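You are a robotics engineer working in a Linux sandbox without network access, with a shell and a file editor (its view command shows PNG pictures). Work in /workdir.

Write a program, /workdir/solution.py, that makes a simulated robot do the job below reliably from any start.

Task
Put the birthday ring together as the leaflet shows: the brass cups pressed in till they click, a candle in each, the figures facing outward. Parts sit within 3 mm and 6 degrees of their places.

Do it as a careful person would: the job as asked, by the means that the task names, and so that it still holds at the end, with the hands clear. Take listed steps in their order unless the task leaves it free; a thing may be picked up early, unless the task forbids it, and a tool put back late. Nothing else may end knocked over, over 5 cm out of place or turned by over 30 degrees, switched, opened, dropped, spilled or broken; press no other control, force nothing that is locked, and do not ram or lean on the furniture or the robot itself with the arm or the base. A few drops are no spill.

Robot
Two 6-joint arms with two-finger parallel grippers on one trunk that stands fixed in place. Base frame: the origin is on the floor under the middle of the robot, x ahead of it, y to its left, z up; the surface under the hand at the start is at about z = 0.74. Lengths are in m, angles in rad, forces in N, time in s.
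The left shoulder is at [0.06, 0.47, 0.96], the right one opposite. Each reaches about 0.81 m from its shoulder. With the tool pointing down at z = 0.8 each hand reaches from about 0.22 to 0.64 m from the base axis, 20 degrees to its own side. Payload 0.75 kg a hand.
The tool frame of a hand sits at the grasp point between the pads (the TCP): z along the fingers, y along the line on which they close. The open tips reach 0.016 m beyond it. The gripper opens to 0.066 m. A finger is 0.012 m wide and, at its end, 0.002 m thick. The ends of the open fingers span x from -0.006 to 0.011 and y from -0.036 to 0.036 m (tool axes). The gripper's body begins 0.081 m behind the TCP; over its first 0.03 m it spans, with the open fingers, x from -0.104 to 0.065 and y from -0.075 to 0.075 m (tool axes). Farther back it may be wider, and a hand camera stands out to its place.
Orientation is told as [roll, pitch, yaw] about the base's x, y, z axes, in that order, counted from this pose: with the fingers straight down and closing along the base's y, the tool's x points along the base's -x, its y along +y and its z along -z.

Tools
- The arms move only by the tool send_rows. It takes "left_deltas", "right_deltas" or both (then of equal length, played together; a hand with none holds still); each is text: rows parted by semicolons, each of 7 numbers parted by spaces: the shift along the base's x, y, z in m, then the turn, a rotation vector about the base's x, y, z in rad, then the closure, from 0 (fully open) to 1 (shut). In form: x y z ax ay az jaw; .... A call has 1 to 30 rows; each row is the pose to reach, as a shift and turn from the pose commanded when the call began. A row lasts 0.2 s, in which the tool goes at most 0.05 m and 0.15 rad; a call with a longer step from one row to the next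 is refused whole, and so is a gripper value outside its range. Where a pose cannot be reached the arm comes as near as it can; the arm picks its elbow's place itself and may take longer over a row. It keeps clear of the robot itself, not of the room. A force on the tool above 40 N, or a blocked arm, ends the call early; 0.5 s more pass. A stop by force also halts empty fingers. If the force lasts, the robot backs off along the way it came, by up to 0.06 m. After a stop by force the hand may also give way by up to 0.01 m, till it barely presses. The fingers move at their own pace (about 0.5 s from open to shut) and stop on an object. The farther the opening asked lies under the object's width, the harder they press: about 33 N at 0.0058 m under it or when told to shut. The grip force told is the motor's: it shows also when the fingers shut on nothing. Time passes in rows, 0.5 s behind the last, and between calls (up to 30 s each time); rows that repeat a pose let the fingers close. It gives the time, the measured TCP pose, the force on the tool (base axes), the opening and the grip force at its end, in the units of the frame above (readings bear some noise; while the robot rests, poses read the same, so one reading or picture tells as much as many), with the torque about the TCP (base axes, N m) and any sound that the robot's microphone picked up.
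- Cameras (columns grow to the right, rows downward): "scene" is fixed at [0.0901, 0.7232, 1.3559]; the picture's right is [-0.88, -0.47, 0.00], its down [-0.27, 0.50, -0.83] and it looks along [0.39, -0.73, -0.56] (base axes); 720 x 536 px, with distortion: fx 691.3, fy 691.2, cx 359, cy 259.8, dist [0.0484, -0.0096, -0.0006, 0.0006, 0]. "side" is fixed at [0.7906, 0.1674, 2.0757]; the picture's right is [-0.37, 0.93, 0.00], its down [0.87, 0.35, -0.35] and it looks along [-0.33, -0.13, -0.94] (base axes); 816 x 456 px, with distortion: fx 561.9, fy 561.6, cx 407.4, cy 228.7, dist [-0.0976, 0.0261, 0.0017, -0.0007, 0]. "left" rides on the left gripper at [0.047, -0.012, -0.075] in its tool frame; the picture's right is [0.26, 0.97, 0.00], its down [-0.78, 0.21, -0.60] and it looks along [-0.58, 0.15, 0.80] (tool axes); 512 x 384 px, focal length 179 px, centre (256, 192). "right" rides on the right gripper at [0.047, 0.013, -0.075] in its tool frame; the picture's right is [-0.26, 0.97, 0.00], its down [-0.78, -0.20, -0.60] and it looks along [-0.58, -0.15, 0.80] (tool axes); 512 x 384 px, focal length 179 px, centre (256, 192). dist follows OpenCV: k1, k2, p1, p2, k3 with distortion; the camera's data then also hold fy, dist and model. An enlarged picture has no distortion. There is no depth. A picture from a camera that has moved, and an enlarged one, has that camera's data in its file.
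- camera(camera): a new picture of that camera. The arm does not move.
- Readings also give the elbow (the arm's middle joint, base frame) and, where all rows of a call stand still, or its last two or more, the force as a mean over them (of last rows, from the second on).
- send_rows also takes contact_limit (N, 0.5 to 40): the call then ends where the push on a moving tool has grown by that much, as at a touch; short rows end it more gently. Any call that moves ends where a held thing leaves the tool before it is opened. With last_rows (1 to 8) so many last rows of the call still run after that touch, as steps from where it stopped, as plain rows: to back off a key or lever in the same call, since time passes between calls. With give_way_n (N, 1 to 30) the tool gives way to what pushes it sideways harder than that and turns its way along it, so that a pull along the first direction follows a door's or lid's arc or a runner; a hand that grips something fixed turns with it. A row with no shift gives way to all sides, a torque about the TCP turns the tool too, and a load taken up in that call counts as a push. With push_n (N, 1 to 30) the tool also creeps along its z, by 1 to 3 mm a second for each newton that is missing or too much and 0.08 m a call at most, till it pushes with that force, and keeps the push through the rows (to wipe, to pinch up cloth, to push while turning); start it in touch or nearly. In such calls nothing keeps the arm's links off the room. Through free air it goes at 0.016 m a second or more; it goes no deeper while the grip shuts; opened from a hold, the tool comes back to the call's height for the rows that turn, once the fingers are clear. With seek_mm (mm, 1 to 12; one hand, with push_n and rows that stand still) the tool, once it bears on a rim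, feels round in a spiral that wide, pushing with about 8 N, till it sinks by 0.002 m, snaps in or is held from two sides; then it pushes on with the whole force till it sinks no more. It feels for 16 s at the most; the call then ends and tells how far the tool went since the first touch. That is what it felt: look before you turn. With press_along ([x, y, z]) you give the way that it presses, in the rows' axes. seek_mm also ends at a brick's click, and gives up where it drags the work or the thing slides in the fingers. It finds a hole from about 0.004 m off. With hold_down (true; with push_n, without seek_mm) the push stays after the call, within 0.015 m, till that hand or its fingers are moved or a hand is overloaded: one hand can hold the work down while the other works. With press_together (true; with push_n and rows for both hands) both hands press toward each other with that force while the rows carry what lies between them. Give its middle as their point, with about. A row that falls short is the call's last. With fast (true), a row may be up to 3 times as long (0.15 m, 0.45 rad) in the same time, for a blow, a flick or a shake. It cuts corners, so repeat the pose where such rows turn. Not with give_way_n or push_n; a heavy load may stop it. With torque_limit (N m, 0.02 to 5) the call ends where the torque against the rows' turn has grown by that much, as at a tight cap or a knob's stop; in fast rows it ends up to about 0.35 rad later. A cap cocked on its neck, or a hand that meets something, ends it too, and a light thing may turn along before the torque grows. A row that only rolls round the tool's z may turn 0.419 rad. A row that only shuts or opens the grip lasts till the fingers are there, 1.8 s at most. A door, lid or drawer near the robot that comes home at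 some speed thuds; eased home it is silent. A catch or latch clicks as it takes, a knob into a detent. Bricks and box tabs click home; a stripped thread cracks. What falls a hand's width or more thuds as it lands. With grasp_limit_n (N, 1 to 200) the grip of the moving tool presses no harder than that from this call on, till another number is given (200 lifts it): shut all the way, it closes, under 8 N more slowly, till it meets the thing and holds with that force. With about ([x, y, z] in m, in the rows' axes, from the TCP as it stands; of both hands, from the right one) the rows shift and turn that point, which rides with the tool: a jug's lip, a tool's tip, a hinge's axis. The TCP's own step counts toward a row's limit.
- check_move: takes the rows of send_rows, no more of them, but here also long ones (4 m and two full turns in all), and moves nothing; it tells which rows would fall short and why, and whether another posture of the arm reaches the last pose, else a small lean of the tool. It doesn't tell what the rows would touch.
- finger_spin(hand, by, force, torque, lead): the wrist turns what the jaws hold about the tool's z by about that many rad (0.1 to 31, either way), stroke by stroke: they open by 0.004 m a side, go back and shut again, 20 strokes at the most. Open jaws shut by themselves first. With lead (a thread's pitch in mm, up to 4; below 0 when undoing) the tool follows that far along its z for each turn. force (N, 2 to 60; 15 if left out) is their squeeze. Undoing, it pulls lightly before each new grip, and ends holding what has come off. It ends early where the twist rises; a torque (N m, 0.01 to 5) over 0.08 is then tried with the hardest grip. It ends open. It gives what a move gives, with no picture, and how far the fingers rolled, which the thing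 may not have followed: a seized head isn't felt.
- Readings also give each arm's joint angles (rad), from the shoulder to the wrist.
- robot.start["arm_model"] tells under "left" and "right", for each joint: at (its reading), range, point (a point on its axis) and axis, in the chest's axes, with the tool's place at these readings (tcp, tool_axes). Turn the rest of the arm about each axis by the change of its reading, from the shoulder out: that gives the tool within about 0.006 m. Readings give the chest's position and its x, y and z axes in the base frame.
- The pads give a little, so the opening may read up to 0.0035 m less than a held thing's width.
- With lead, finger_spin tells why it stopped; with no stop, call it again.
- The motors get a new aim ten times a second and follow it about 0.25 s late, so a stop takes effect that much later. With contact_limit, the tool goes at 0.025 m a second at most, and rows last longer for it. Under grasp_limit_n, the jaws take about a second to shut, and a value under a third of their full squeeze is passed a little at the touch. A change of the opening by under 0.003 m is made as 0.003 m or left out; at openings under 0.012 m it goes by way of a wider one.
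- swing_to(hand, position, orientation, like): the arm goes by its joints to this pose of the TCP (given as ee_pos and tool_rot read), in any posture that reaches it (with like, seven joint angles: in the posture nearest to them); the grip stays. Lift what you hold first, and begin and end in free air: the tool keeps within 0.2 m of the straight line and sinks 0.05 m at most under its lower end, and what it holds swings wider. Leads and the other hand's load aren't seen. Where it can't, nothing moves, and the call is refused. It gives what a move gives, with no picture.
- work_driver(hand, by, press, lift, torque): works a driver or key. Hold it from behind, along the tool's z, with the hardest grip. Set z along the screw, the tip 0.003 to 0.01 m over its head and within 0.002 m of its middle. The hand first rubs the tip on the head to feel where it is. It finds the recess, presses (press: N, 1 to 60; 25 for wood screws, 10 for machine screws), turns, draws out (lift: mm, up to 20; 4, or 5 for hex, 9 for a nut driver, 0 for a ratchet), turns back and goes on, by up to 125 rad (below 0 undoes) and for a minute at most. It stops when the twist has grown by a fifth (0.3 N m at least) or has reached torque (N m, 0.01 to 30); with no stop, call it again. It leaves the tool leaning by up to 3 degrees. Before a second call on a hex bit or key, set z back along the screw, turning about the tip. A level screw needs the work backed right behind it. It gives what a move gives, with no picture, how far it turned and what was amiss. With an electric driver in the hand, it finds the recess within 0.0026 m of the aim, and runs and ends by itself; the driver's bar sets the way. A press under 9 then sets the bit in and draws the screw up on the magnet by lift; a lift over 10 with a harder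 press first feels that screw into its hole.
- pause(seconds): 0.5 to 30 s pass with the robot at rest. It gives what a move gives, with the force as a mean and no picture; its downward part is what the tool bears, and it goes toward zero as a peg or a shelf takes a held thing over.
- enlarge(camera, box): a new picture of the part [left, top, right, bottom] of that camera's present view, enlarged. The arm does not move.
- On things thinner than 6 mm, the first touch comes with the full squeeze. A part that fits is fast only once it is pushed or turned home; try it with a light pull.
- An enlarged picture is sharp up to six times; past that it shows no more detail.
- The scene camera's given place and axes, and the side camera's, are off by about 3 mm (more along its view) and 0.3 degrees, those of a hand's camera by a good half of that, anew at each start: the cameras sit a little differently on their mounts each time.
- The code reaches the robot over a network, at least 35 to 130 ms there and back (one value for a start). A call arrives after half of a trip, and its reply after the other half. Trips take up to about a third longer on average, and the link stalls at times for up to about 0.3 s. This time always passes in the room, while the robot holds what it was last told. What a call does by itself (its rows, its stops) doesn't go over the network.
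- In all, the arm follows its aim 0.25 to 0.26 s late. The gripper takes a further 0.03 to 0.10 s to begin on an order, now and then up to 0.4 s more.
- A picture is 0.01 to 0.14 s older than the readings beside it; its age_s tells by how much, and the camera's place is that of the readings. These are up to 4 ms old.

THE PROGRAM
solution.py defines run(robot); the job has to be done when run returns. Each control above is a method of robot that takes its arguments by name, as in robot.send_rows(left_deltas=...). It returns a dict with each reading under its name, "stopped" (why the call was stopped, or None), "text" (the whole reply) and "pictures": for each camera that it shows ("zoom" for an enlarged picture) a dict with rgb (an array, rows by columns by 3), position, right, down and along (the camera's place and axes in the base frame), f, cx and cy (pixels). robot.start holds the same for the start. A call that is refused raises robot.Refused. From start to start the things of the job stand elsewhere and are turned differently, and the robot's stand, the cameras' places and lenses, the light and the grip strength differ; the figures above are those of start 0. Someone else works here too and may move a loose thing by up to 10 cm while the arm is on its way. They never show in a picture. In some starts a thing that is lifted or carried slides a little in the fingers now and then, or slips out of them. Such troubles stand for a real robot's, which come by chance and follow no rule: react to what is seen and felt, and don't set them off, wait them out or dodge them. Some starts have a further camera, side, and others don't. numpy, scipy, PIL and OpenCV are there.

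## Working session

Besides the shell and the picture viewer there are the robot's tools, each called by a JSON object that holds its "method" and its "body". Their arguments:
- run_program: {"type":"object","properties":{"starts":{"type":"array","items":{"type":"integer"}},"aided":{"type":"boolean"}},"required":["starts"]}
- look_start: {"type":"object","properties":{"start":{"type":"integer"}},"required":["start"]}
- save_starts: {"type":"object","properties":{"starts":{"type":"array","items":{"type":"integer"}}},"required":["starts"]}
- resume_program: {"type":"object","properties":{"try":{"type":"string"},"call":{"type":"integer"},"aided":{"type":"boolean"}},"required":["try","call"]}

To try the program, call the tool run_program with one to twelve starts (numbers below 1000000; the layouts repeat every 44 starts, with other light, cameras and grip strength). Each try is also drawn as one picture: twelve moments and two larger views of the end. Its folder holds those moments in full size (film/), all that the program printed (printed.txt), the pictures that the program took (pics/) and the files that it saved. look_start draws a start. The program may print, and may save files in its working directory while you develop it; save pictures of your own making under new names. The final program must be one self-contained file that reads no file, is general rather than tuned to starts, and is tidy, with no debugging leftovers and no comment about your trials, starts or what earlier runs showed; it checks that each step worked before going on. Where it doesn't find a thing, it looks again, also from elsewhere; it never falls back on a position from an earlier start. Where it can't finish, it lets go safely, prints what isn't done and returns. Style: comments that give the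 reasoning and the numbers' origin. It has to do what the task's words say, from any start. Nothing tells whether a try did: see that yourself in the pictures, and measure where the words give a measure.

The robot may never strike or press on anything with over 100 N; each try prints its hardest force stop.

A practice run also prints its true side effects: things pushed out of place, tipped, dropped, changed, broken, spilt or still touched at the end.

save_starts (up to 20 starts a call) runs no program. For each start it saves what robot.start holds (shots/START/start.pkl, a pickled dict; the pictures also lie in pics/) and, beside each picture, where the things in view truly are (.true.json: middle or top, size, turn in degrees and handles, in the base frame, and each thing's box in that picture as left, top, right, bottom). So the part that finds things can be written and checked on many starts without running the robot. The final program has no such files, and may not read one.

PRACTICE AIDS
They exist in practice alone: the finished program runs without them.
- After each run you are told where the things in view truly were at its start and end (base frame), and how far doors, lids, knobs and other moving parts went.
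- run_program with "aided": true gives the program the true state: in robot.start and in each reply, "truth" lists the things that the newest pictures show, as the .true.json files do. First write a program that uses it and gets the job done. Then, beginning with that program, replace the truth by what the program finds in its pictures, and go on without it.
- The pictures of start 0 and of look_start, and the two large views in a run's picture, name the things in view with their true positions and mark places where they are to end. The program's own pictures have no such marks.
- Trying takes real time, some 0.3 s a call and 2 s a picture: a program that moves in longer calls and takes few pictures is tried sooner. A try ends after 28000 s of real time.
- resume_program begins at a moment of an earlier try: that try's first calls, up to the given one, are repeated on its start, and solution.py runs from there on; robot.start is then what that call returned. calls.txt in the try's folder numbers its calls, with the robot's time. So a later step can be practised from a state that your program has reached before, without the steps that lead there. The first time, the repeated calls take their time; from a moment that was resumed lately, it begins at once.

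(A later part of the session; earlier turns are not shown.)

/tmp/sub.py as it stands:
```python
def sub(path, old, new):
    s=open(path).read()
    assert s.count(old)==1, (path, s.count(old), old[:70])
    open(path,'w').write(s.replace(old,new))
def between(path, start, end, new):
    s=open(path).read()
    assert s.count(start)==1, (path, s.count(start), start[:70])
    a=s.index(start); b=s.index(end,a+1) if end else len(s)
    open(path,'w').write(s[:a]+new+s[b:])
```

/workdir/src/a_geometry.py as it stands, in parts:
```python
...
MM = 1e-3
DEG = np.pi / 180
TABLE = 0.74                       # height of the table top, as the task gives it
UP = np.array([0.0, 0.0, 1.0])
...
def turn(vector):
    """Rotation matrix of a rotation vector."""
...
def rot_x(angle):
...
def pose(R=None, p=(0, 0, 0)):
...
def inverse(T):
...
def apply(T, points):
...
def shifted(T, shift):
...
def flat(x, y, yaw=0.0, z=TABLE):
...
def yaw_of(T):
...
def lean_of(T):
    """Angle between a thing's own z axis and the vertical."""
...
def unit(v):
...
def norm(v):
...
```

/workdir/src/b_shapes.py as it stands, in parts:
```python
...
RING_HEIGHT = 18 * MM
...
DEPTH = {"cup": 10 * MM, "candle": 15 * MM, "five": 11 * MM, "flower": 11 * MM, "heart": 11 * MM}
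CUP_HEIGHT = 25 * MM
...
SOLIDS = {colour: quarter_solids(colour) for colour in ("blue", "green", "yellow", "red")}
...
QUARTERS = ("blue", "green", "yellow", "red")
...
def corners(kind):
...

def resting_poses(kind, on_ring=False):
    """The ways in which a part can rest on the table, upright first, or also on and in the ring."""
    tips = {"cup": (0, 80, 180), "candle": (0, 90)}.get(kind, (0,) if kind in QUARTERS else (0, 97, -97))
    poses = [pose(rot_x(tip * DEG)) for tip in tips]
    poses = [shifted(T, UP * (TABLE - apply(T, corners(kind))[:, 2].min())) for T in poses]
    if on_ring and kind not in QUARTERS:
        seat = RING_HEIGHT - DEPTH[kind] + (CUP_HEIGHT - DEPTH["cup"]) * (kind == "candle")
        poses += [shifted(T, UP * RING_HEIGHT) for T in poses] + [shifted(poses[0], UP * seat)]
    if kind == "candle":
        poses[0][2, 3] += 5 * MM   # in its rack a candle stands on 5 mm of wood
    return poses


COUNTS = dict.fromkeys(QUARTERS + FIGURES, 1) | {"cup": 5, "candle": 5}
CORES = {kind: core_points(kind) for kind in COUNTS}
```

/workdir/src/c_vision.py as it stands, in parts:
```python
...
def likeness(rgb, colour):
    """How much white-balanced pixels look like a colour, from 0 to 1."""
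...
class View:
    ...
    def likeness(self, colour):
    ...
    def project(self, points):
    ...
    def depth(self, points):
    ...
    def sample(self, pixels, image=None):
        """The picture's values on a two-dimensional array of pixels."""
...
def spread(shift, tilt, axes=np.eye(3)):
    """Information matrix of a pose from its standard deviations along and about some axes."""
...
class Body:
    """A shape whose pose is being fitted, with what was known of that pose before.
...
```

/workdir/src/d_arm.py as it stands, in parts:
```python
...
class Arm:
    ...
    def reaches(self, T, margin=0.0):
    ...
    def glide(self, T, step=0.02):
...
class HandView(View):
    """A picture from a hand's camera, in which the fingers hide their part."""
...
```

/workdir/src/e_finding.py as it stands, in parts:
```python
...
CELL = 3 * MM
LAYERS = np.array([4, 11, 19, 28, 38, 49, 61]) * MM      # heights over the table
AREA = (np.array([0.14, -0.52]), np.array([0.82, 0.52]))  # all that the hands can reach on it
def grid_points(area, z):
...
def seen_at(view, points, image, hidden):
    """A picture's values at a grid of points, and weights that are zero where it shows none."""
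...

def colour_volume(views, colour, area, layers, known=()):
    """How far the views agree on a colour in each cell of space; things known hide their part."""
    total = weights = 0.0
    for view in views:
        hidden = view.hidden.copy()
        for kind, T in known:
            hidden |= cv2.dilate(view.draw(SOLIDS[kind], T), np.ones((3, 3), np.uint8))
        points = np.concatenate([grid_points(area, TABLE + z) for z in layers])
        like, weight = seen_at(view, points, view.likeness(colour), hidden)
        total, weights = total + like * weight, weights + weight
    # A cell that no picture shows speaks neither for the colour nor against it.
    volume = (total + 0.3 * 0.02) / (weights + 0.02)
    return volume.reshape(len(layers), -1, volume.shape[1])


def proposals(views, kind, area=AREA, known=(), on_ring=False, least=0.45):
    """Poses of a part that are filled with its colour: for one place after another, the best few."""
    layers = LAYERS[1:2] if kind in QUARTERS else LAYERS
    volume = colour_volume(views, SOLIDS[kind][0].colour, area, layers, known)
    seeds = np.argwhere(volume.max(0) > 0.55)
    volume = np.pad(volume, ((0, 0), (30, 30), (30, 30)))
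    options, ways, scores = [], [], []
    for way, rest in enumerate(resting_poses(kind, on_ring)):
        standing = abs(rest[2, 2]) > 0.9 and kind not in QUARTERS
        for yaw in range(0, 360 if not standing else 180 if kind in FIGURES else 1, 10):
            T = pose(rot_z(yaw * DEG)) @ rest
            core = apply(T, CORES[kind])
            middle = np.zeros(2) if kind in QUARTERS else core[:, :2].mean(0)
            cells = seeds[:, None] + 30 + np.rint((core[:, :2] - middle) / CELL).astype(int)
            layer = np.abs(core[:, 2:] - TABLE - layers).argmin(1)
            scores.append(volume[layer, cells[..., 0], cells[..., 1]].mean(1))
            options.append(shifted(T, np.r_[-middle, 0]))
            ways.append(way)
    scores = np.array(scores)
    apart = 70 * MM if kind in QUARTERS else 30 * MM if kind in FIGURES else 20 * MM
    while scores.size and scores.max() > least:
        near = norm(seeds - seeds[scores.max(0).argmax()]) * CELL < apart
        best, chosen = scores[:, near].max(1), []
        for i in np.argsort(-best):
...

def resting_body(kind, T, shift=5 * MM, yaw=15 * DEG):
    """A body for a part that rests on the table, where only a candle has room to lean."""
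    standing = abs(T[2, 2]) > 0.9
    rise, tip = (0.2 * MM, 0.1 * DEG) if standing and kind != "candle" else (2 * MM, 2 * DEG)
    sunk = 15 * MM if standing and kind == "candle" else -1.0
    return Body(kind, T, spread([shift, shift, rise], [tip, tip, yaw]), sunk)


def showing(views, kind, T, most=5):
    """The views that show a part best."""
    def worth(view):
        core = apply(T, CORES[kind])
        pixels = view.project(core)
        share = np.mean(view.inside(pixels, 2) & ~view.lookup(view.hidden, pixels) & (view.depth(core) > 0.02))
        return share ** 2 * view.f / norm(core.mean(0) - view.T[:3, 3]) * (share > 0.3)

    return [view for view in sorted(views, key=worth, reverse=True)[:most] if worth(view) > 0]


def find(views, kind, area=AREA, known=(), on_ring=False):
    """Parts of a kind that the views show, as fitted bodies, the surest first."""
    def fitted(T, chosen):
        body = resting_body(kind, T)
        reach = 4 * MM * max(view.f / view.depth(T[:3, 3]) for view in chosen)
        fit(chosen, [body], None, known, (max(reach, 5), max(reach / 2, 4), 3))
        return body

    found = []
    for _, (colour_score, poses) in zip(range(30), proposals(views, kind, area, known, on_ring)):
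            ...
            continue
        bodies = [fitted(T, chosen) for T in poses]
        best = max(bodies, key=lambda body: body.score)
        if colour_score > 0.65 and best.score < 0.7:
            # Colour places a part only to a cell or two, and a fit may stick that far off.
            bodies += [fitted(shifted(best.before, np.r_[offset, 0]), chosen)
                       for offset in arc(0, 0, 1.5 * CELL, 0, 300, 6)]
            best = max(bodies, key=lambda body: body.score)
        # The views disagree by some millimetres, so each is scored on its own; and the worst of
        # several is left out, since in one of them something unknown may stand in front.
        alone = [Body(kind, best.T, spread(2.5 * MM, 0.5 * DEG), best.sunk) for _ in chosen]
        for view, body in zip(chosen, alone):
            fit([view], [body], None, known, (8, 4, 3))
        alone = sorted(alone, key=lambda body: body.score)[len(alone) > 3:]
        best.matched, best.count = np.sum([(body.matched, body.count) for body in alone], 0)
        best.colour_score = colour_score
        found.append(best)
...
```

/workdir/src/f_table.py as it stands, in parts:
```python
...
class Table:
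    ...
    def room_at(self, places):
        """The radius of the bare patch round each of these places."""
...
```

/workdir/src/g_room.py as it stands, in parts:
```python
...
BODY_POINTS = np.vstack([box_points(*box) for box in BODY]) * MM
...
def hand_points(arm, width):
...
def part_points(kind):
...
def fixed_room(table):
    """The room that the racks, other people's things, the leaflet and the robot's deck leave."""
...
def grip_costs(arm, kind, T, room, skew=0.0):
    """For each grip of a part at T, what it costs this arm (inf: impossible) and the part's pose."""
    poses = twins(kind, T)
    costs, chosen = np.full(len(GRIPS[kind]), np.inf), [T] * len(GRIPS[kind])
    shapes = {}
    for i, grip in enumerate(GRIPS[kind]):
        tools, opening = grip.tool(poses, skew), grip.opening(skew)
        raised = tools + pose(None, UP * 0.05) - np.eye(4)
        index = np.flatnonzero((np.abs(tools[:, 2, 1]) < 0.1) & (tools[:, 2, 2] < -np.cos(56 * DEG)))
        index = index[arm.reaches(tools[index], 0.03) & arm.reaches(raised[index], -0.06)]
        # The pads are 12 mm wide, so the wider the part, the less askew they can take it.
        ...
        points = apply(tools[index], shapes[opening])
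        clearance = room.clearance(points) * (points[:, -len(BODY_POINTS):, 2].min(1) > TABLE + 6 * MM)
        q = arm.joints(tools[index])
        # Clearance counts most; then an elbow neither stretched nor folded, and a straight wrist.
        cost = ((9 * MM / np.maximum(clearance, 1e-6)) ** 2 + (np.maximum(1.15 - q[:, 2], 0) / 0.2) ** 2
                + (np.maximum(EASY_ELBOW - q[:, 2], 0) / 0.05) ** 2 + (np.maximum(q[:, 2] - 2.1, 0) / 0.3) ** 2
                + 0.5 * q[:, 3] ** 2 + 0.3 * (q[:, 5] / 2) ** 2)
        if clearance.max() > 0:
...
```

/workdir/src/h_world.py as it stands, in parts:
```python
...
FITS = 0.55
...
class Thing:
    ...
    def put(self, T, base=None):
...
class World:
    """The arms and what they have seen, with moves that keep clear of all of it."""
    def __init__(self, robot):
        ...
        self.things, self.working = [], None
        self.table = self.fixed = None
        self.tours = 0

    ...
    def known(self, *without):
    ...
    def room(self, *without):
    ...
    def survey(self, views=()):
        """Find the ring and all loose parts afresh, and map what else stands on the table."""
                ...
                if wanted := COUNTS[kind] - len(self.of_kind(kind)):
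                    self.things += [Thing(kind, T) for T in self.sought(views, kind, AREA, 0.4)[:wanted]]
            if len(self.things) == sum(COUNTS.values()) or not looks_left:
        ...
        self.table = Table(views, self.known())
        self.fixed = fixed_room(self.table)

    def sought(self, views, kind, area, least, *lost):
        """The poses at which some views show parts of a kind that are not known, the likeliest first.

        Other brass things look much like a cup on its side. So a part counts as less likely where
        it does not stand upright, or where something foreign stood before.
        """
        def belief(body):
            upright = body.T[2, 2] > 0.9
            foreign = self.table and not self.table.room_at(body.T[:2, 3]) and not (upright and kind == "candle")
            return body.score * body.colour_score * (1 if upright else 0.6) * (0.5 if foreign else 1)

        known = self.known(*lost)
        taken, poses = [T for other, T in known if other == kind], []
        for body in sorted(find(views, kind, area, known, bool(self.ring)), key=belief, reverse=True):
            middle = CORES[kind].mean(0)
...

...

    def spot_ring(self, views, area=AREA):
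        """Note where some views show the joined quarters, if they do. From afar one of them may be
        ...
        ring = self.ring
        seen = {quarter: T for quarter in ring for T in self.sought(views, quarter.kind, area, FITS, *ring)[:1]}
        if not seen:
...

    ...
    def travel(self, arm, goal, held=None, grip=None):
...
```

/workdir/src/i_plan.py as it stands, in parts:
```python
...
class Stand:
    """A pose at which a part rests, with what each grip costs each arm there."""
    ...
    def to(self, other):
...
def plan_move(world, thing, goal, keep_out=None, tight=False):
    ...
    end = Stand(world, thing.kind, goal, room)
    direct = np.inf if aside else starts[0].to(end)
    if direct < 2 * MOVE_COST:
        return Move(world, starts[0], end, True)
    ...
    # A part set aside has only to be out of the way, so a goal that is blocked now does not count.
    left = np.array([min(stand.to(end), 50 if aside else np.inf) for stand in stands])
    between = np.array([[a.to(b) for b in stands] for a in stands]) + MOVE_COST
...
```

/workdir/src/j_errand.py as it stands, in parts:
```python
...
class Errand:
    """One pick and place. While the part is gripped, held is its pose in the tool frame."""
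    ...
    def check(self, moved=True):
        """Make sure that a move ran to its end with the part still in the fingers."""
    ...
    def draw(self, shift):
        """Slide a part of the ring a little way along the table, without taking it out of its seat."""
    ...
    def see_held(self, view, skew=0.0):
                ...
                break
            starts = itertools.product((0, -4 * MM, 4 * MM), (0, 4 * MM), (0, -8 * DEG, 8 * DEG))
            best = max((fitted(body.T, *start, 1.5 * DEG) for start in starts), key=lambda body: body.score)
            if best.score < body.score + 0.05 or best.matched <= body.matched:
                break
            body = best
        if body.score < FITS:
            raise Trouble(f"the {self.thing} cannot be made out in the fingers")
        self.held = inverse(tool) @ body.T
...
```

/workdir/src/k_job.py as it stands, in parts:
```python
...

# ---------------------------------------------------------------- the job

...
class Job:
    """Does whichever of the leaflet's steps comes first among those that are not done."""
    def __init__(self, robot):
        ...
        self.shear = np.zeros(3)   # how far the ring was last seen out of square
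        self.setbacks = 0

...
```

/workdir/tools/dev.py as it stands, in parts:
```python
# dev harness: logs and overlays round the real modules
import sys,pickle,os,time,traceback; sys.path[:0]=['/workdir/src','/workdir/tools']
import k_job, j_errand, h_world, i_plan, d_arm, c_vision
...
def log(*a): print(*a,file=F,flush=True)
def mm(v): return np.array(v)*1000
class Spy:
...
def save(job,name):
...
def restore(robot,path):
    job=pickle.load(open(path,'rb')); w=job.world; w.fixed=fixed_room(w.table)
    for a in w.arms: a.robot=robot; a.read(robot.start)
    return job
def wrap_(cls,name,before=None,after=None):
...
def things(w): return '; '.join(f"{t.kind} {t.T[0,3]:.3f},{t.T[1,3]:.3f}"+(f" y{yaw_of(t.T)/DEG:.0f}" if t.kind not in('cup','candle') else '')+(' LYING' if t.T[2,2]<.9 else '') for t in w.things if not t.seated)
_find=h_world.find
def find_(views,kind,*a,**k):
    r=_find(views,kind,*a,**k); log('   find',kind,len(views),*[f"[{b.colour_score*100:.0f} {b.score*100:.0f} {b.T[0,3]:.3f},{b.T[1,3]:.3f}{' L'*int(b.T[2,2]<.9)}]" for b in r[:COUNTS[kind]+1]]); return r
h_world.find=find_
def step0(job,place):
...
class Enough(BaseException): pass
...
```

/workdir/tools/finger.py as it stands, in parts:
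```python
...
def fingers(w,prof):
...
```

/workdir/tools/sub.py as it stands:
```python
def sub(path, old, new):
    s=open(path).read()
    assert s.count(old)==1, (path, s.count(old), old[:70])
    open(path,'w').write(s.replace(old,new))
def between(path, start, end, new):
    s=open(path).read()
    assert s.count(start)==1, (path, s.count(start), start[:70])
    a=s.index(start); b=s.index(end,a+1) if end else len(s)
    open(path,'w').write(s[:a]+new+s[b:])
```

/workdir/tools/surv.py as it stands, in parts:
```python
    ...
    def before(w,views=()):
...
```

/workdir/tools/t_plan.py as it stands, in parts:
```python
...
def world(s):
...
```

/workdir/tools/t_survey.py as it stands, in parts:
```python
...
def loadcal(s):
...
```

View /tmp/w/m.png

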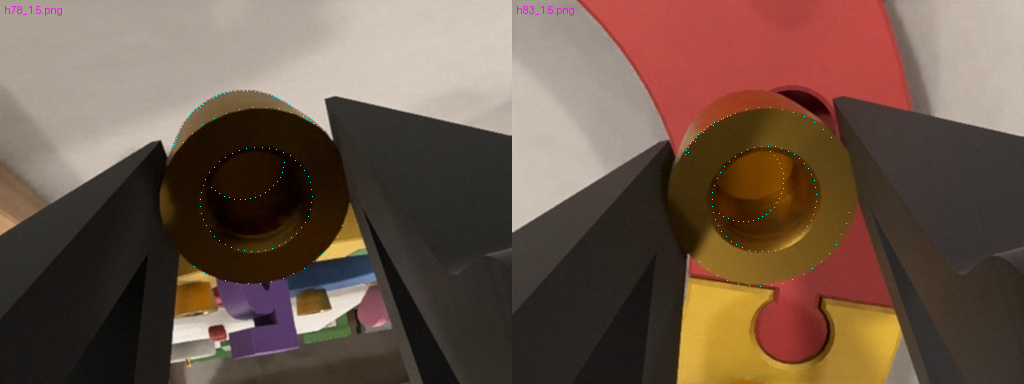

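```bash
cd /workdir && cp -r src keep/src_054 && python3 - <<'E'
import sys; sys.path[:0]=['tools']
from sub import *
f='src/e_finding.py'
between(f,'def colour_volume','def proposals','''def colour_volume(views, colour, area, layers, known=()):
    """How far the views agree on a colour in each cell of space. Things known hide their part; but
    something may have dropped on a quarter, so over one all counts that stands out from it."""
    points = np.concatenate([grid_points(area, TABLE + z) for z in layers])
    total = weights = 0.0
    for view in views:
        like, hidden, low = view.likeness(colour), view.hidden.copy(), np.zeros_like(view.hidden)
        for kind, T in known:
            mask = cv2.dilate(view.draw(SOLIDS[kind], T), np.ones((3, 3), np.uint8))
            if kind not in QUARTERS:
                hidden |= mask
            elif mask.any():
                low |= mask
                level = np.log(view.rgb[mask > 0] + 8.0)
                like[mask > 0] *= np.clip(norm(level - np.median(level, 0)) / 0.12 - 1, 0, 1)
        like, weight = seen_at(view, points, like, hidden)
        weight *= (points[..., 2] > TABLE + RING_HEIGHT) | (view.sample(view.project(points), low) == 0)
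        total, weights = total + like * weight, weights + weight
    # A cell that no picture shows speaks neither for the colour nor against it.
    volume = (total + 0.3 * 0.02) / (weights + 0.02)
    return volume.reshape(len(layers), -1, volume.shape[1])


''')
between(f,'def resting_body','def showing','''def resting_body(kind, T, shift=5 * MM, yaw=15 * DEG):
    """A body for a part at rest. One that stands flat is no higher or more tipped than it is known
    to be, but for a candle, which has room to lean in its rack."""
    rise, tip = (0.2 * MM, 0.1 * DEG) if abs(T[2, 2]) > np.cos(3.5 * DEG) else (2 * MM, 4 * DEG)
    if kind == "candle" and T[2, 2] > 0.9:
        return Body(kind, T, spread([shift, shift, 2 * MM], [2 * DEG, 2 * DEG, yaw]), 15 * MM)
    return Body(kind, T, spread([shift, shift, rise], [tip, tip, yaw]))


def turned(T, point, vectors):
    """T turned about a point by each of some rotation vectors, all in its own frame."""
    return [T @ pose(turn(vector), point - turn(vector) @ point) for vector in vectors]


def tips(step, most):
    """Rotation vectors that tip the z axis every way, about step apart and up to most."""
    return [np.r_[axis, 0] for angle in np.arange(step, most + step / 2, step)
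            for axis in arc(0, 0, angle, 0, 360, int(2 * np.pi * np.sin(angle) / step) + 2)[1:]]


def tumbled(kind, T):
    """Poses near T in which a part may lean on something. A cup's colour tells nothing of its axis."""
    angle = (8 if kind in QUARTERS else 15 if kind == "candle" else 25) * DEG
    vectors = tips(30 * DEG, 150 * DEG) if kind == "cup" else np.vstack([np.eye(3), -np.eye(3)]) * angle
    return [T] + turned(T, CORES[kind].mean(0), vectors)


''')
between(f,'def find(views','        # The views disagree','''def find(views, kind, area=AREA, known=(), anyhow=False):
    """Parts of a kind that the views show, as fitted bodies, the surest first. Parts that have been
    handled may lie anyhow."""
    def fitted(bodies, chosen):
        for body in bodies:
            reach = 4 * MM * max(view.f / view.depth(body.T[:3, 3]) for view in chosen)
            fit(chosen, [body], None, known, (max(reach, 5), max(reach / 2, 4), 3))
        return max(bodies, key=lambda body: body.score)

    found = []
    for _, (colour_score, poses) in zip(range(30), proposals(views, kind, area, known, anyhow)):
        chosen = showing(views, kind, poses[0])
        if not chosen:
            continue
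        best = fitted([resting_body(kind, T) for T in poses], chosen)
        if colour_score > 0.65 and best.score < 0.7:
            # Colour places a part only to a cell or two, and a fit may stick that far off.
            other = fitted([resting_body(kind, shifted(best.before, np.r_[offset, 0]))
                            for offset in arc(0, 0, 1.5 * CELL, 0, 300, 6)], chosen)
            best = max(best, other, key=lambda body: body.score)
        if anyhow and colour_score > 0.5 and best.score < 0.75:
            other = fitted([Body(kind, T, spread(5 * MM, 15 * DEG)) for T in tumbled(kind, best.T)], chosen)
            best = other if other.score > best.score + 0.1 else best
''')
f='src/h_world.py'
sub(f,'self.table = self.fixed = None','self.table = self.first_table = self.fixed = None')
sub(f,'''        self.fixed = fixed_room(self.table)
''','''        self.first_table, self.fixed = self.first_table or self.table, fixed_room(self.table)
''')
sub(f,'or where something foreign stood before.','or where something foreign stood at first.')
sub(f,'''            foreign = self.table and not self.table.room_at(body.T[:2, 3]) and not (upright and kind == "candle")
''','''            foreign = first and not first.room_at(body.T[:2, 3]) and not (upright and kind == "candle")
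''')
sub(f,"        known = self.known(*lost)\n","        known, first = self.known(*lost), self.first_table\n")
sub(f,"known, bool(self.ring))","known, bool(first))")
f='src/g_room.py'
sub(f,'(np.abs(tools[:, 2, 1]) < 0.1)','(np.abs(tools[:, 2, 1]) < 0.35)')
sub(f,'''        clearance = room.clearance(points) * (points[:, -len(BODY_POINTS):, 2].min(1) > TABLE + 6 * MM)
''','''        heights = points[..., 2] - TABLE
        clearance = room.clearance(points) * (heights.min(1) > -MM) * (heights[:, -len(BODY_POINTS):].min(1) > 6 * MM)
''')
sub(f,'''        # Clearance counts most; then an elbow neither stretched nor folded, and a straight wrist.
''','''        # Clearance counts most; then an elbow neither stretched nor folded, a straight wrist and level fingers.
''')
sub(f,"+ 0.3 * (q[:, 5] / 2) ** 2)","+ 0.3 * (q[:, 5] / 2) ** 2 + (tools[index, 2, 1] / 0.1) ** 2)")
f='src/i_plan.py'
sub(f,'''    direct = np.inf if aside else starts[0].to(end)
''','''
    def last(stand):
        # A cup that was taken lying may sit askew in the fingers. The table forgives that; a hole does not.
        return np.inf if thing.kind == "cup" and lean_of(stand.T) > 10 * DEG else stand.to(end)

    direct = np.inf if aside else last(starts[0])
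''')
sub(f,"min(stand.to(end), 50 if aside else np.inf)","min(last(stand), 50 if aside else np.inf)")
f='src/j_errand.py'
sub(f,'''            starts = itertools.product((0, -4 * MM, 4 * MM), (0, 4 * MM), (0, -8 * DEG, 8 * DEG))
            best = max((fitted(body.T, *start, 1.5 * DEG) for start in starts), key=lambda body: body.score)
''','''            starts = itertools.product((0, -4 * MM, 4 * MM), (0, 4 * MM), (0, -8 * DEG, 8 * DEG))
            bodies = [fitted(body.T, *start, 1.5 * DEG) for start in starts]
            if self.kind == "cup" and lean_of(self.origin) > 10 * DEG:
                # Taken lying, a cup may point anywhere, as the pads touch only its rim.
                bodies += [fitted(T, twist=3 * DEG) for T in turned(body.T, UP * CUP_HEIGHT, tips(8 * DEG, 32 * DEG))]
            best = max(bodies, key=lambda body: body.score)
''')
sub('tools/dev.py',"w.fixed=fixed_room(w.table)\n","w.fixed=fixed_room(w.table); w.first_table=getattr(w,'first_table',w.table)\n")
E
cat > tools/drops.py <<'E'
# drop tests: opens the fingers on purpose while carrying, then lets the program recover; keeps the search's views
import sys,pickle; sys.path[:0]=['/workdir/tools']
import dev
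from dev import *
def pack(views): return [(v.arm.name,v.q,v.width,v.f,v.centre,cv2.imencode('.png',v.raw)[1]) for v in views]
def unpack(job,keep):
    views=[]
    for name,q,width,f,c,png in keep:
        a=job.world.arms[name=='left']; a.q,a.width=q,width
        views.append(HandView(a,dict(right=[1,0,0],down=[0,1,0],along=[0,0,1],position=[0,0,0],f=f,cx=c[0]+.5,cy=c[1]+.5,rgb=cv2.imdecode(png,1))))
    return views
def main(robot,plan,resume=None,call=0,most=10**6,seed=0,spread=.035,setbacks=4):
    """plan: kind -> how many drops (one a place)"""
    rng=np.random.default_rng(seed+int(abs(robot.start['right_ee_pos'][1])*1e4)); plan=dict(plan); dropped={}; TR=[[]]; cur=[None]
    old=Spy.truth
    def truth(s,r):
        t=r.get('truth') or []; t=t.get('things',[]) if isinstance(t,dict) else t
        if t: TR[0]=TR[0][-200:]+[(s.n,x) for x in t]
    Spy.truth=truth
    def step(job,place):
        cur[0]=place
        for p,n in list(dropped.items()):
            if n is None: continue
            if p.filled: log('DROP OK',p,'setbacks',job.setbacks-n); dropped[p]=None
            elif job.setbacks-n>setbacks: log('DROP FAIL',p); dropped[p]=None; raise Enough()
        if not any(plan.values()) and all(n is None for n in dropped.values()): raise Enough()
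    wrap_(Job,'step',step); k_job.SETBACKS=999
    Job.square=lambda job:None
    carry=Errand.carry
    def carry_(e,T):
        p=cur[0]; job=JOB[0]
        if e.move.final and p.kind==e.kind and plan.get(e.kind,0)>0 and p not in dropped and p.quarter:
            plan[e.kind]-=1; dropped[p]=job.setbacks; a=e.arm; room=e.world.room(e.thing)
            load=np.vstack([hand_points(a,a.width+.008),apply(e.held,part_points(e.kind))])
            for _ in range(200):
                U=shifted(e.move.end,np.r_[rng.normal(0,spread/2,2),DEPTH[e.kind]+rng.uniform(.012,.04)])@inverse(e.held); v=np.r_[unit(rng.normal(0,1,2))*.03,0]
                if all(a.reaches(shifted(U,v*k)) and room.clearance(apply(shifted(U,v*k),load))>=.005 for k in (-1,0,1)): break
            e.world.travel(a,shifted(U,-v),e.thing,e.held); a.jaw=1-(a.width+.010)/OPEN; a.glide(shifted(U,v),.02)
            log('DROP',e.kind,'call',ROBOT[0].n,'at',mm((U@e.held)[:3,3])); e.check()
        return carry(e,T)
    Errand.carry=carry_
    def spot0(w,thing,views,area):
        n=ROBOT[0].n; save(JOB[0],f's{n}.pkl'); word='quarter' if thing.kind in QUARTERS else 'cup' if thing.kind=='cup' else 'birthday candle' if thing.kind=='candle' else thing.kind
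        ts={tuple(x['centre']):x for m,x in TR[0] if m>n-4*len(views) and word in x['name']}
        others=[apply(t.T,CORES[t.kind].mean(0)) for t in w.things if t is not thing and t.kind==thing.kind]
        ts=[x for c,x in ts.items() if min([norm(o[:2]-c[:2]) for o in others]+[1])>.009]
        pickle.dump((pack(views),w.things.index(thing),area,ts),open(f'sv{n}.pkl','wb'))
        log('   truth',*[(x['centre'],x.get('tilt'),x['yaw']) for x in ts][:4])
    wrap_(World,'spot',spot0,lambda w,r,c,t,*a:log('   spot',r,mm(apply(t.T,CORES[t.kind].mean(0))),'tilt %.0f'%(lean_of(t.T)/DEG)))
    dev.main(robot,resume,call,most)
E
printf "import sys; sys.path[:0]=['/workdir/tools']\nimport drops\ndef run(robot): drops.main(robot,dict(cup=5),most=1100)\n" > solution.py
python3 - <<'E'
import sys,pickle,time; sys.path[:0]=['/workdir/tools']
from t_survey import *
from k_job import *
class R: start=pickle.load(open('/workdir/shots/0/start.pkl','rb'))
for s in (0,10,24,37):
    arms,V,Q,TB=loadcal(s); w=World(R); w.arms=arms; w.tour=lambda:[]
    t=time.process_time(); w.survey(V); t1=time.process_time(); T0=[(x.kind,x.T) for x in w.things]; w.survey(V)
    print(s,len(T0),len(w.things),'%.0f s %.0f s'%(t1-t,time.process_time()-t1),max(min(norm(T[:3,3]-x.T[:3,3]) for x in w.things if x.kind==k) for k,T in T0)*1000,[(x.kind,round(lean_of(x.T)/DEG)) for x in w.things if lean_of(x.T)>.05])
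E
```

```text
0 17 17 20 s 72 s 2.513602965718508 []
10 17 17 21 s 100 s 9.682817895524504 [('flower', 96)]
24 17 17 25 s 97 s 0.5442518915699338 [('heart', 101)]
37 17 17 25 s 86 s 0.21367304555716776 []
```

```bash
cd /workdir && python3 - <<'E'
import sys; sys.path[:0]=['tools']
from sub import *
f='src/e_finding.py'
between(f,'def find(views','# ------','''def best_fit(views, bodies, known):
    for body in bodies:
        reach = 4 * MM * max(view.f / view.depth(body.T[:3, 3]) for view in views)
        fit(views, [body], None, known, (max(reach, 5), max(reach / 2, 4), 3))
    return max(bodies, key=lambda body: body.score)


def scored(views, best, known):
    """The views disagree by some millimetres, so a body is scored in each on its own. The worst of
    several is left out, since in one of them something unknown may stand in front."""
    alone = [Body(best.kind, best.T, spread(2.5 * MM, 0.5 * DEG), best.sunk) for _ in views]
    for view, body in zip(views, alone):
        fit([view], [body], None, known, (8, 4, 3))
    alone = sorted(alone, key=lambda body: body.score)[len(alone) > 3:]
    best.matched, best.count = np.sum([(body.matched, body.count) for body in alone], 0)
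    return best


def find(views, kind, wanted, area, known, anyhow):
    """Parts of a kind that the views show: for each its fitted body and how well its colour fills it.
    Once parts have been handled, they may lie anyhow."""
    found = []
    for _, (colour_score, poses) in zip(range(30), proposals(views, kind, area, known, anyhow)):
        if chosen := showing(views, kind, poses[0]):
            best = best_fit(chosen, [resting_body(kind, T) for T in poses], known)
            if colour_score > 0.65 and best.score < 0.7:
                # Colour places a part only to a cell or two, and a fit may stick that far off.
                other = best_fit(chosen, [resting_body(kind, shifted(best.before, np.r_[offset, 0]))
                                          for offset in arc(0, 0, 1.5 * CELL, 0, 300, 6)], known)
                best = max(best, other, key=lambda body: body.score)
            found.append((scored(chosen, best, known), colour_score))
    if anyhow and sum(body.score > 0.8 for body, _ in found) < wanted:
        for i, (body, colour_score) in enumerate(found[:wanted + 8]):
            if body.score <= 0.8 and (chosen := showing(views, kind, body.T)):
                leaning = [Body(kind, T, spread(5 * MM, 15 * DEG)) for T in tumbled(kind, body.T)]
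                other = scored(chosen, best_fit(chosen, leaning, known), known)
                if other.score > body.score + 0.08:
                    found[i] = other, colour_score
    return found


''')
f='src/h_world.py'
sub(f,"self.sought(views, kind, AREA, 0.4)[:wanted]]","self.sought(views, kind, wanted, AREA, 0.4)]")
between(f,"    def sought","    def spot_ring",'''    def sought(self, views, kind, wanted, area, least, *lost):
        """The likeliest poses at which some views show parts of a kind that are not known.

        Other brass things look much like a cup on its side. So a part counts as less likely where
        it does not stand upright, or where something foreign stood at first.
        """
        def belief(body, colour_score):
            upright = body.T[2, 2] > 0.9
            foreign = first and not first.room_at(body.T[:2, 3]) and not (upright and kind == "candle")
            return body.score * colour_score * (1 if upright else 0.6) * (0.5 if foreign else 1)

        known, first = self.known(*lost), self.first_table
        found = [(belief(*item), item[0]) for item in find(views, kind, wanted, area, known, bool(first))]
        taken, poses, middle = [T for other, T in known if other == kind], [], CORES[kind].mean(0)
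        for chance, body in sorted(found, key=lambda item: -item[0]):
            if body.score > least and chance > 0.27 and all(
                    norm(apply(T, middle) - apply(body.T, middle)) > 15 * MM for T in taken + poses):
                poses.append(body.T)
        return poses[:wanted]

    def spot(self, thing, views, area):
        """Note where some views show a loose part, if they show it."""
        found = self.sought(views, thing.kind, 1, area, FITS, thing)
        if found:
            thing.put(found[0])
        return bool(found)

''')
sub(f,"self.sought(views, quarter.kind, area, FITS, *ring)[:1]}","self.sought(views, quarter.kind, 1, area, FITS, *ring)}")
between('tools/dev.py',"def find_(","h_world.find=find_",'''def find_(views,kind,*a,**k):
    r=_find(views,kind,*a,**k); log('   find',kind,len(views),*[f"[{c*100:.0f} {b.score*100:.0f} {b.T[0,3]:.3f},{b.T[1,3]:.3f},{b.T[2,3]:.3f} t{lean_of(b.T)/DEG:.0f}]" for b,c in sorted(r,key=lambda x:-x[1]*x[0].score)[:a[0]+2]]); return r
''')
E
python3 - <<'E'
import sys,pickle,time; sys.path[:0]=['/workdir/tools']
from t_survey import *
from k_job import *
class R: start=pickle.load(open('/workdir/shots/0/start.pkl','rb'))
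for s in (0,10,24):
    arms,V,Q,TB=loadcal(s); w=World(R); w.arms=arms; w.tour=lambda:[]
    t=time.process_time(); w.survey(V); t1=time.process_time(); T0=[(x.kind,x.T) for x in w.things]; w.survey(V)
    print(s,len(T0),len(w.things),'%.0f s %.0f s'%(t1-t,time.process_time()-t1),[(k,d) for k,T in T0 if (d:=round(min(norm(T[:3,3]-x.T[:3,3]) for x in w.things if x.kind==k)*1000))>1],[(x.kind,round(lean_of(x.T)/DEG),x.T[:3,3]*1000,yaw_of(x.T)/DEG) for x in w.things if lean_of(x.T)>.05],[(k,round(lean_of(T)/DEG),T[:3,3]*1000,yaw_of(T)/DEG) for k,T in T0 if lean_of(T)>.05])
    for x in w.things:
        if lean_of(x.T)>.05: c=Stand(w,x.kind,x.T,w.room(x)).costs; print('  grips',np.isfinite(c).sum(),c.min())
E
```

```text
0 17 17 21 s 28 s [] [] []
10 17 17 20 s 32 s [('flower', 6), ('heart', 6)] [('flower', 96, array([ 423.3 , -272.91,  752.4 ]), np.float64(97.09099588853516))] [('flower', 96, array([ 422.71, -278.75,  752.88]), np.float64(86.96797297179792))]
  grips 6 8.394357583321689
24 17 17 20 s 29 s [] [('heart', 101, array([ 549.83, -270.23,  752.8 ]), np.float64(-110.0508049968185))] [('heart', 101, array([ 549.83, -270.23,  752.8 ]), np.float64(-110.0508049968185))]
  grips 2 43.68860876062238
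```

```bash
cd /workdir && python3 - <<'E'
import sys; sys.path[:0]=['tools']
from sub import *
f='src/b_shapes.py'
between(f,'def resting_poses','COUNTS =','''def resting_poses(kind):
    """The ways in which a part can rest on the table, upright first."""
    tips = {"cup": (0, 80, 180), "candle": (0, 90)}.get(kind, (0,) if kind in QUARTERS else (0, 97, -97))
    poses = [pose(rot_x(tip * DEG)) for tip in tips]
    poses = [shifted(T, UP * (TABLE - apply(T, corners(kind))[:, 2].min())) for T in poses]
    if kind == "candle":
        poses[0][2, 3] += 5 * MM   # in its rack a candle stands on 5 mm of wood
    return poses


def raised_poses(kind):
    """The ways in which a part can rest on a quarter, or in its seat there."""
    poses = [shifted(T, UP * RING_HEIGHT) for T in resting_poses(kind)]
    if kind in QUARTERS:
        return poses
    seat = RING_HEIGHT - DEPTH[kind] + (CUP_HEIGHT - DEPTH["cup"]) * (kind == "candle")
    return poses[kind == "candle":] + [flat(0, 0, z=TABLE + seat)]


''')
f='src/e_finding.py'
between(f,'def proposals','    options, ways, scores','''def proposals(views, kind, area=AREA, known=(), anyhow=False, least=0.45):
    """Poses of a part that are filled with its colour: for one place after another, the best few."""
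    layers = LAYERS[1:2] if kind in QUARTERS and not anyhow else LAYERS
    volume = colour_volume(views, SOLIDS[kind][0].colour, area, layers, known)
    seeds = np.argwhere(volume.max(0) > 0.55)
    volume = np.pad(volume, ((0, 0), (30, 30), (30, 30)))
    over = np.zeros(len(seeds), bool)
    for other, T in known:
        if other in QUARTERS and anyhow:
            over |= norm(area[0] + seeds[:, None] * CELL - apply(T, CORES[other])[:, :2]).min(1) < 20 * MM
    rests = [(T, True) for T in resting_poses(kind)] + [(T, over) for T in raised_poses(kind) if over.any()]
''')
sub(f,"for way, rest in enumerate(resting_poses(kind, on_ring)):","for way, (rest, borne) in enumerate(rests):")
sub(f,"cells[..., 1]].mean(1))","cells[..., 1]].mean(1) * borne)")
E
python3 - <<'E'
import sys,pickle,time; sys.path[:0]=['/workdir/tools']
from t_survey import *
from k_job import *
class R: start=pickle.load(open('/workdir/shots/0/start.pkl','rb'))
for s in (10,):
    arms,V,Q,TB=loadcal(s); w=World(R); w.arms=arms; w.tour=lambda:[]
    t=time.process_time(); w.survey(V); t1=time.process_time(); T0=[(x.kind,x.T) for x in w.things]; w.survey(V)
    print(s,len(T0),len(w.things),'%.0f s %.0f s'%(t1-t,time.process_time()-t1),[(k,d) for k,T in T0 if (d:=round(min(norm(T[:3,3]-x.T[:3,3]) for x in w.things if x.kind==k)*1000))>1])
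E
```

```text
10 17 17 21 s 25 s [('flower', 6)]
```

{"method": "run_program", "body": {"starts": [0,13,21,29], "aided": true}}

```text
start 0: the program ran to its end; ended at 909 s after 553 calls; force stops 0; side effects: none; picture: runs/055_start0/film.png
truly, at the start (base frame, m): ring quarter middle [0.537, 0.026, 0.749], turned -174.0 degrees; ring quarter middle [0.508, 0.255, 0.749], turned -63.0 degrees; ring quarter middle [0.338, -0.029, 0.749], turned 105.0 degrees; ring quarter middle [0.32, 0.249, 0.749], turned 37.0 degrees; birthday candle middle [0.562, -0.109, 0.785], turned 180.0 degrees; birthday candle middle [0.562, -0.148, 0.785], turned 180.0 degrees; birthday candle middle [0.562, -0.187, 0.785], turned 180.0 degrees; birthday candle middle [0.562, -0.226, 0.785], turned 180.0 degrees; birthday candle middle [0.562, -0.265, 0.785], turned 180.0 degrees; heart figure middle [0.348, -0.146, 0.764], turned 26.0 degrees; flower figure middle [0.517, -0.357, 0.768], turned 3.0 degrees; five figure middle [0.476, -0.051, 0.771], turned -64.0 degrees; brass candle cup middle [0.44, 0.129, 0.752], turned 69.0 degrees; brass candle cup middle [0.364, 0.139, 0.752], turned -6.0 degrees; brass candle cup middle [0.271, -0.258, 0.752], turned 144.0 degrees; brass candle cup middle [0.371, -0.336, 0.752], turned -170.0 degrees
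truly, at the end (base frame, m): ring quarter middle [0.358, -0.074, 0.749], turned -179.0 degrees; ring quarter middle [0.43, 0.0, 0.749], turned -89.0 degrees; ring quarter middle [0.355, 0.074, 0.749], turned 0.0 degrees; ring quarter middle [0.283, -0.001, 0.749], turned 92.0 degrees; birthday candle middle [0.562, -0.109, 0.785], turned 180.0 degrees; birthday candle middle [0.562, -0.148, 0.785], turned 180.0 degrees; birthday candle middle [0.562, -0.187, 0.785], turned 180.0 degrees; birthday candle middle [0.562, -0.226, 0.785], turned 180.0 degrees; birthday candle middle [0.562, -0.265, 0.785], turned 180.0 degrees; heart figure middle [0.348, -0.146, 0.764], turned 26.0 degrees; flower figure middle [0.517, -0.357, 0.768], turned 3.0 degrees; five figure middle [0.476, -0.051, 0.771], turned -64.0 degrees; brass candle cup middle [0.434, -0.031, 0.761], turned -81.0 degrees; brass candle cup middle [0.432, 0.032, 0.761], turned 16.0 degrees; brass candle cup middle [0.327, -0.077, 0.761], turned 159.0 degrees; brass candle cup middle [0.28, 0.03, 0.762], turned -135.0 degrees

start 13: the program ran to its end; ended at 2267 s after 1100 calls; force stops 0; side effects: wj cup on the floor; picture: runs/055_start13/film.png
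truly, at the start (base frame, m): ring quarter middle [0.579, 0.114, 0.749], turned 104.0 degrees; ring quarter middle [0.445, 0.025, 0.749], turned 125.0 degrees; ring quarter middle [0.36, 0.299, 0.749], turned -92.0 degrees; ring quarter middle [0.5, 0.348, 0.749], turned -95.0 degrees; birthday candle middle [0.605, -0.118, 0.785], turned 177.0 degrees; birthday candle middle [0.603, -0.157, 0.785], turned 177.0 degrees; birthday candle middle [0.602, -0.196, 0.785], turned 177.0 degrees; birthday candle middle [0.6, -0.235, 0.785], turned 177.0 degrees; birthday candle middle [0.598, -0.274, 0.785], turned 177.0 degrees; heart figure middle [0.376, -0.265, 0.764], turned -151.0 degrees; flower figure middle [0.444, -0.234, 0.768], turned 112.0 degrees; five figure middle [0.382, -0.19, 0.771], turned 74.0 degrees; brass candle cup middle [0.434, -0.294, 0.752], turned -131.0 degrees; brass candle cup middle [0.453, -0.084, 0.752], turned -174.0 degrees; brass candle cup middle [0.33, 0.038, 0.752], turned -81.0 degrees; brass candle cup middle [0.384, -0.1, 0.752], turned -110.0 degrees
truly, at the end (base frame, m): ring quarter middle [0.331, -0.006, 0.749], turned 91.0 degrees; ring quarter middle [0.406, -0.08, 0.749], turned 180.0 degrees; ring quarter middle [0.478, -0.005, 0.749], turned -89.0 degrees; ring quarter middle [0.404, 0.069, 0.749], turned 0.0 degrees; birthday candle middle [0.605, -0.118, 0.785], turned 177.0 degrees; birthday candle middle [0.603, -0.157, 0.785], turned 177.0 degrees; birthday candle middle [0.602, -0.196, 0.785], turned 177.0 degrees; birthday candle middle [0.6, -0.235, 0.785], turned 177.0 degrees; birthday candle middle [0.598, -0.274, 0.785], turned 177.0 degrees; heart figure middle [0.376, -0.265, 0.764], turned -151.0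 degrees; flower figure middle [0.444, -0.234, 0.768], turned 112.0 degrees; five figure middle [0.382, -0.19, 0.771], turned 74.0 degrees; brass candle cup middle [0.374, -0.082, 0.761], turned 11.0 degrees; brass candle cup middle [0.328, 0.026, 0.761], turned -149.0 degrees; brass candle cup middle [0.437, -0.082, 0.761], turned 90.0 degrees; brass candle cup middle [0.438, 0.209, 0.01], turned 63.0 degrees

start 21: the program ran to its end; ended at 2159 s after 1100 calls; force stops 0; side effects: none; picture: runs/055_start21/film.png
truly, at the start (base frame, m): ring quarter middle [0.494, -0.05, 0.749], turned -72.0 degrees; ring quarter middle [0.656, 0.22, 0.749], turned -21.0 degrees; ring quarter middle [0.39, 0.195, 0.749], turned -81.0 degrees; ring quarter middle [0.501, 0.205, 0.749], turned -87.0 degrees; birthday candle middle [0.637, -0.206, 0.785], turned 177.0 degrees; birthday candle middle [0.635, -0.245, 0.785], turned 177.0 degrees; birthday candle middle [0.633, -0.284, 0.785], turned 177.0 degrees; birthday candle middle [0.631, -0.323, 0.785], turned 177.0 degrees; birthday candle middle [0.629, -0.362, 0.785], turned 177.0 degrees; heart figure middle [0.454, -0.17, 0.764], turned 19.0 degrees; flower figure middle [0.568, -0.182, 0.768], turned 30.0 degrees; five figure middle [0.389, -0.001, 0.771], turned -90.0 degrees; brass candle cup middle [0.335, -0.094, 0.752], turned 79.0 degrees; brass candle cup middle [0.404, -0.287, 0.752], turned 65.0 degrees; brass candle cup middle [0.456, -0.275, 0.752], turned -141.0 degrees; brass candle cup middle [0.35, -0.254, 0.752], turned -171.0 degrees
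truly, at the end (base frame, m): ring quarter middle [0.44, -0.045, 0.749], turned -150.0 degrees; ring quarter middle [0.466, 0.056, 0.749], turned -59.0 degrees; ring quarter middle [0.365, 0.082, 0.749], turned 30.0 degrees; ring quarter middle [0.339, -0.018, 0.749], turned 121.0 degrees; birthday candle middle [0.415, -0.063, 0.798], turned -37.0 degrees; birthday candle middle [0.635, -0.245, 0.785], turned 177.0 degrees; birthday candle middle [0.633, -0.284, 0.785], turned 177.0 degrees; birthday candle middle [0.631, -0.323, 0.785], turned 177.0 degrees; birthday candle middle [0.629, -0.362, 0.785], turned 177.0 degrees; heart figure middle [0.454, -0.17, 0.764], turned 19.0 degrees; flower figure middle [0.568, -0.182, 0.768], turned 30.0 degrees; five figure middle [0.334, 0.183, 0.771], turned -45.0 degrees; brass candle cup middle [0.414, -0.063, 0.761], turned 77.0 degrees; brass candle cup middle [0.337, 0.068, 0.761], turned -29.0 degrees; brass candle cup middle [0.452, 0.085, 0.761], turned 150.0 degrees; brass candle cup middle [0.358, 0.035, 0.75], turned -179.0 degrees

start 29: the program ran to its end; ended at 866 s after 518 calls; force stops 0; side effects: none; picture: runs/055_start29/film.png
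truly, at the start (base frame, m): ring quarter middle [0.47, -0.054, 0.749], turned 8.0 degrees; ring quarter middle [0.472, 0.058, 0.749], turned -16.0 degrees; ring quarter middle [0.234, 0.082, 0.749], turned -86.0 degrees; ring quarter middle [0.351, 0.221, 0.749], turned -177.0 degrees; birthday candle middle [0.505, -0.162, 0.785], turned -178.0 degrees; birthday candle middle [0.507, -0.201, 0.785], turned -178.0 degrees; birthday candle middle [0.508, -0.24, 0.785], turned -178.0 degrees; birthday candle middle [0.51, -0.279, 0.785], turned -178.0 degrees; birthday candle middle [0.512, -0.318, 0.785], turned -178.0 degrees; heart figure middle [0.225, -0.069, 0.764], turned 77.0 degrees; flower figure middle [0.276, -0.185, 0.768], turned -178.0 degrees; five figure middle [0.262, -0.244, 0.771], turned -142.0 degrees; brass candle cup middle [0.329, -0.176, 0.752], turned 16.0 degrees; brass candle cup middle [0.326, -0.249, 0.752], turned -173.0 degrees; brass candle cup middle [0.353, 0.134, 0.752], turned 42.0 degrees; brass candle cup middle [0.29, -0.069, 0.752], turned 5.0 degrees
truly, at the end (base frame, m): ring quarter middle [0.391, -0.084, 0.749], turned -146.0 degrees; ring quarter middle [0.412, 0.019, 0.749], turned -57.0 degrees; ring quarter middle [0.31, 0.039, 0.749], turned 34.0 degrees; ring quarter middle [0.289, -0.064, 0.749], turned 123.0 degrees; birthday candle middle [0.505, -0.162, 0.785], turned -178.0 degrees; birthday candle middle [0.507, -0.201, 0.785], turned -178.0 degrees; birthday candle middle [0.508, -0.24, 0.785], turned -178.0 degrees; birthday candle middle [0.51, -0.279, 0.785], turned -178.0 degrees; birthday candle middle [0.512, -0.318, 0.785], turned -178.0 degrees; heart figure middle [0.225, -0.069, 0.764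], turned 77.0 degrees; flower figure middle [0.276, -0.185, 0.768], turned -178.0 degrees; five figure middle [0.262, -0.244, 0.771], turned -142.0 degrees; brass candle cup middle [0.366, -0.103, 0.761], turned 75.0 degrees; brass candle cup middle [0.282, 0.023, 0.761], turned -89.0 degrees; brass candle cup middle [0.397, 0.046, 0.761], turned 34.0 degrees; brass candle cup middle [0.269, -0.038, 0.762], turned 63.0 degrees
```

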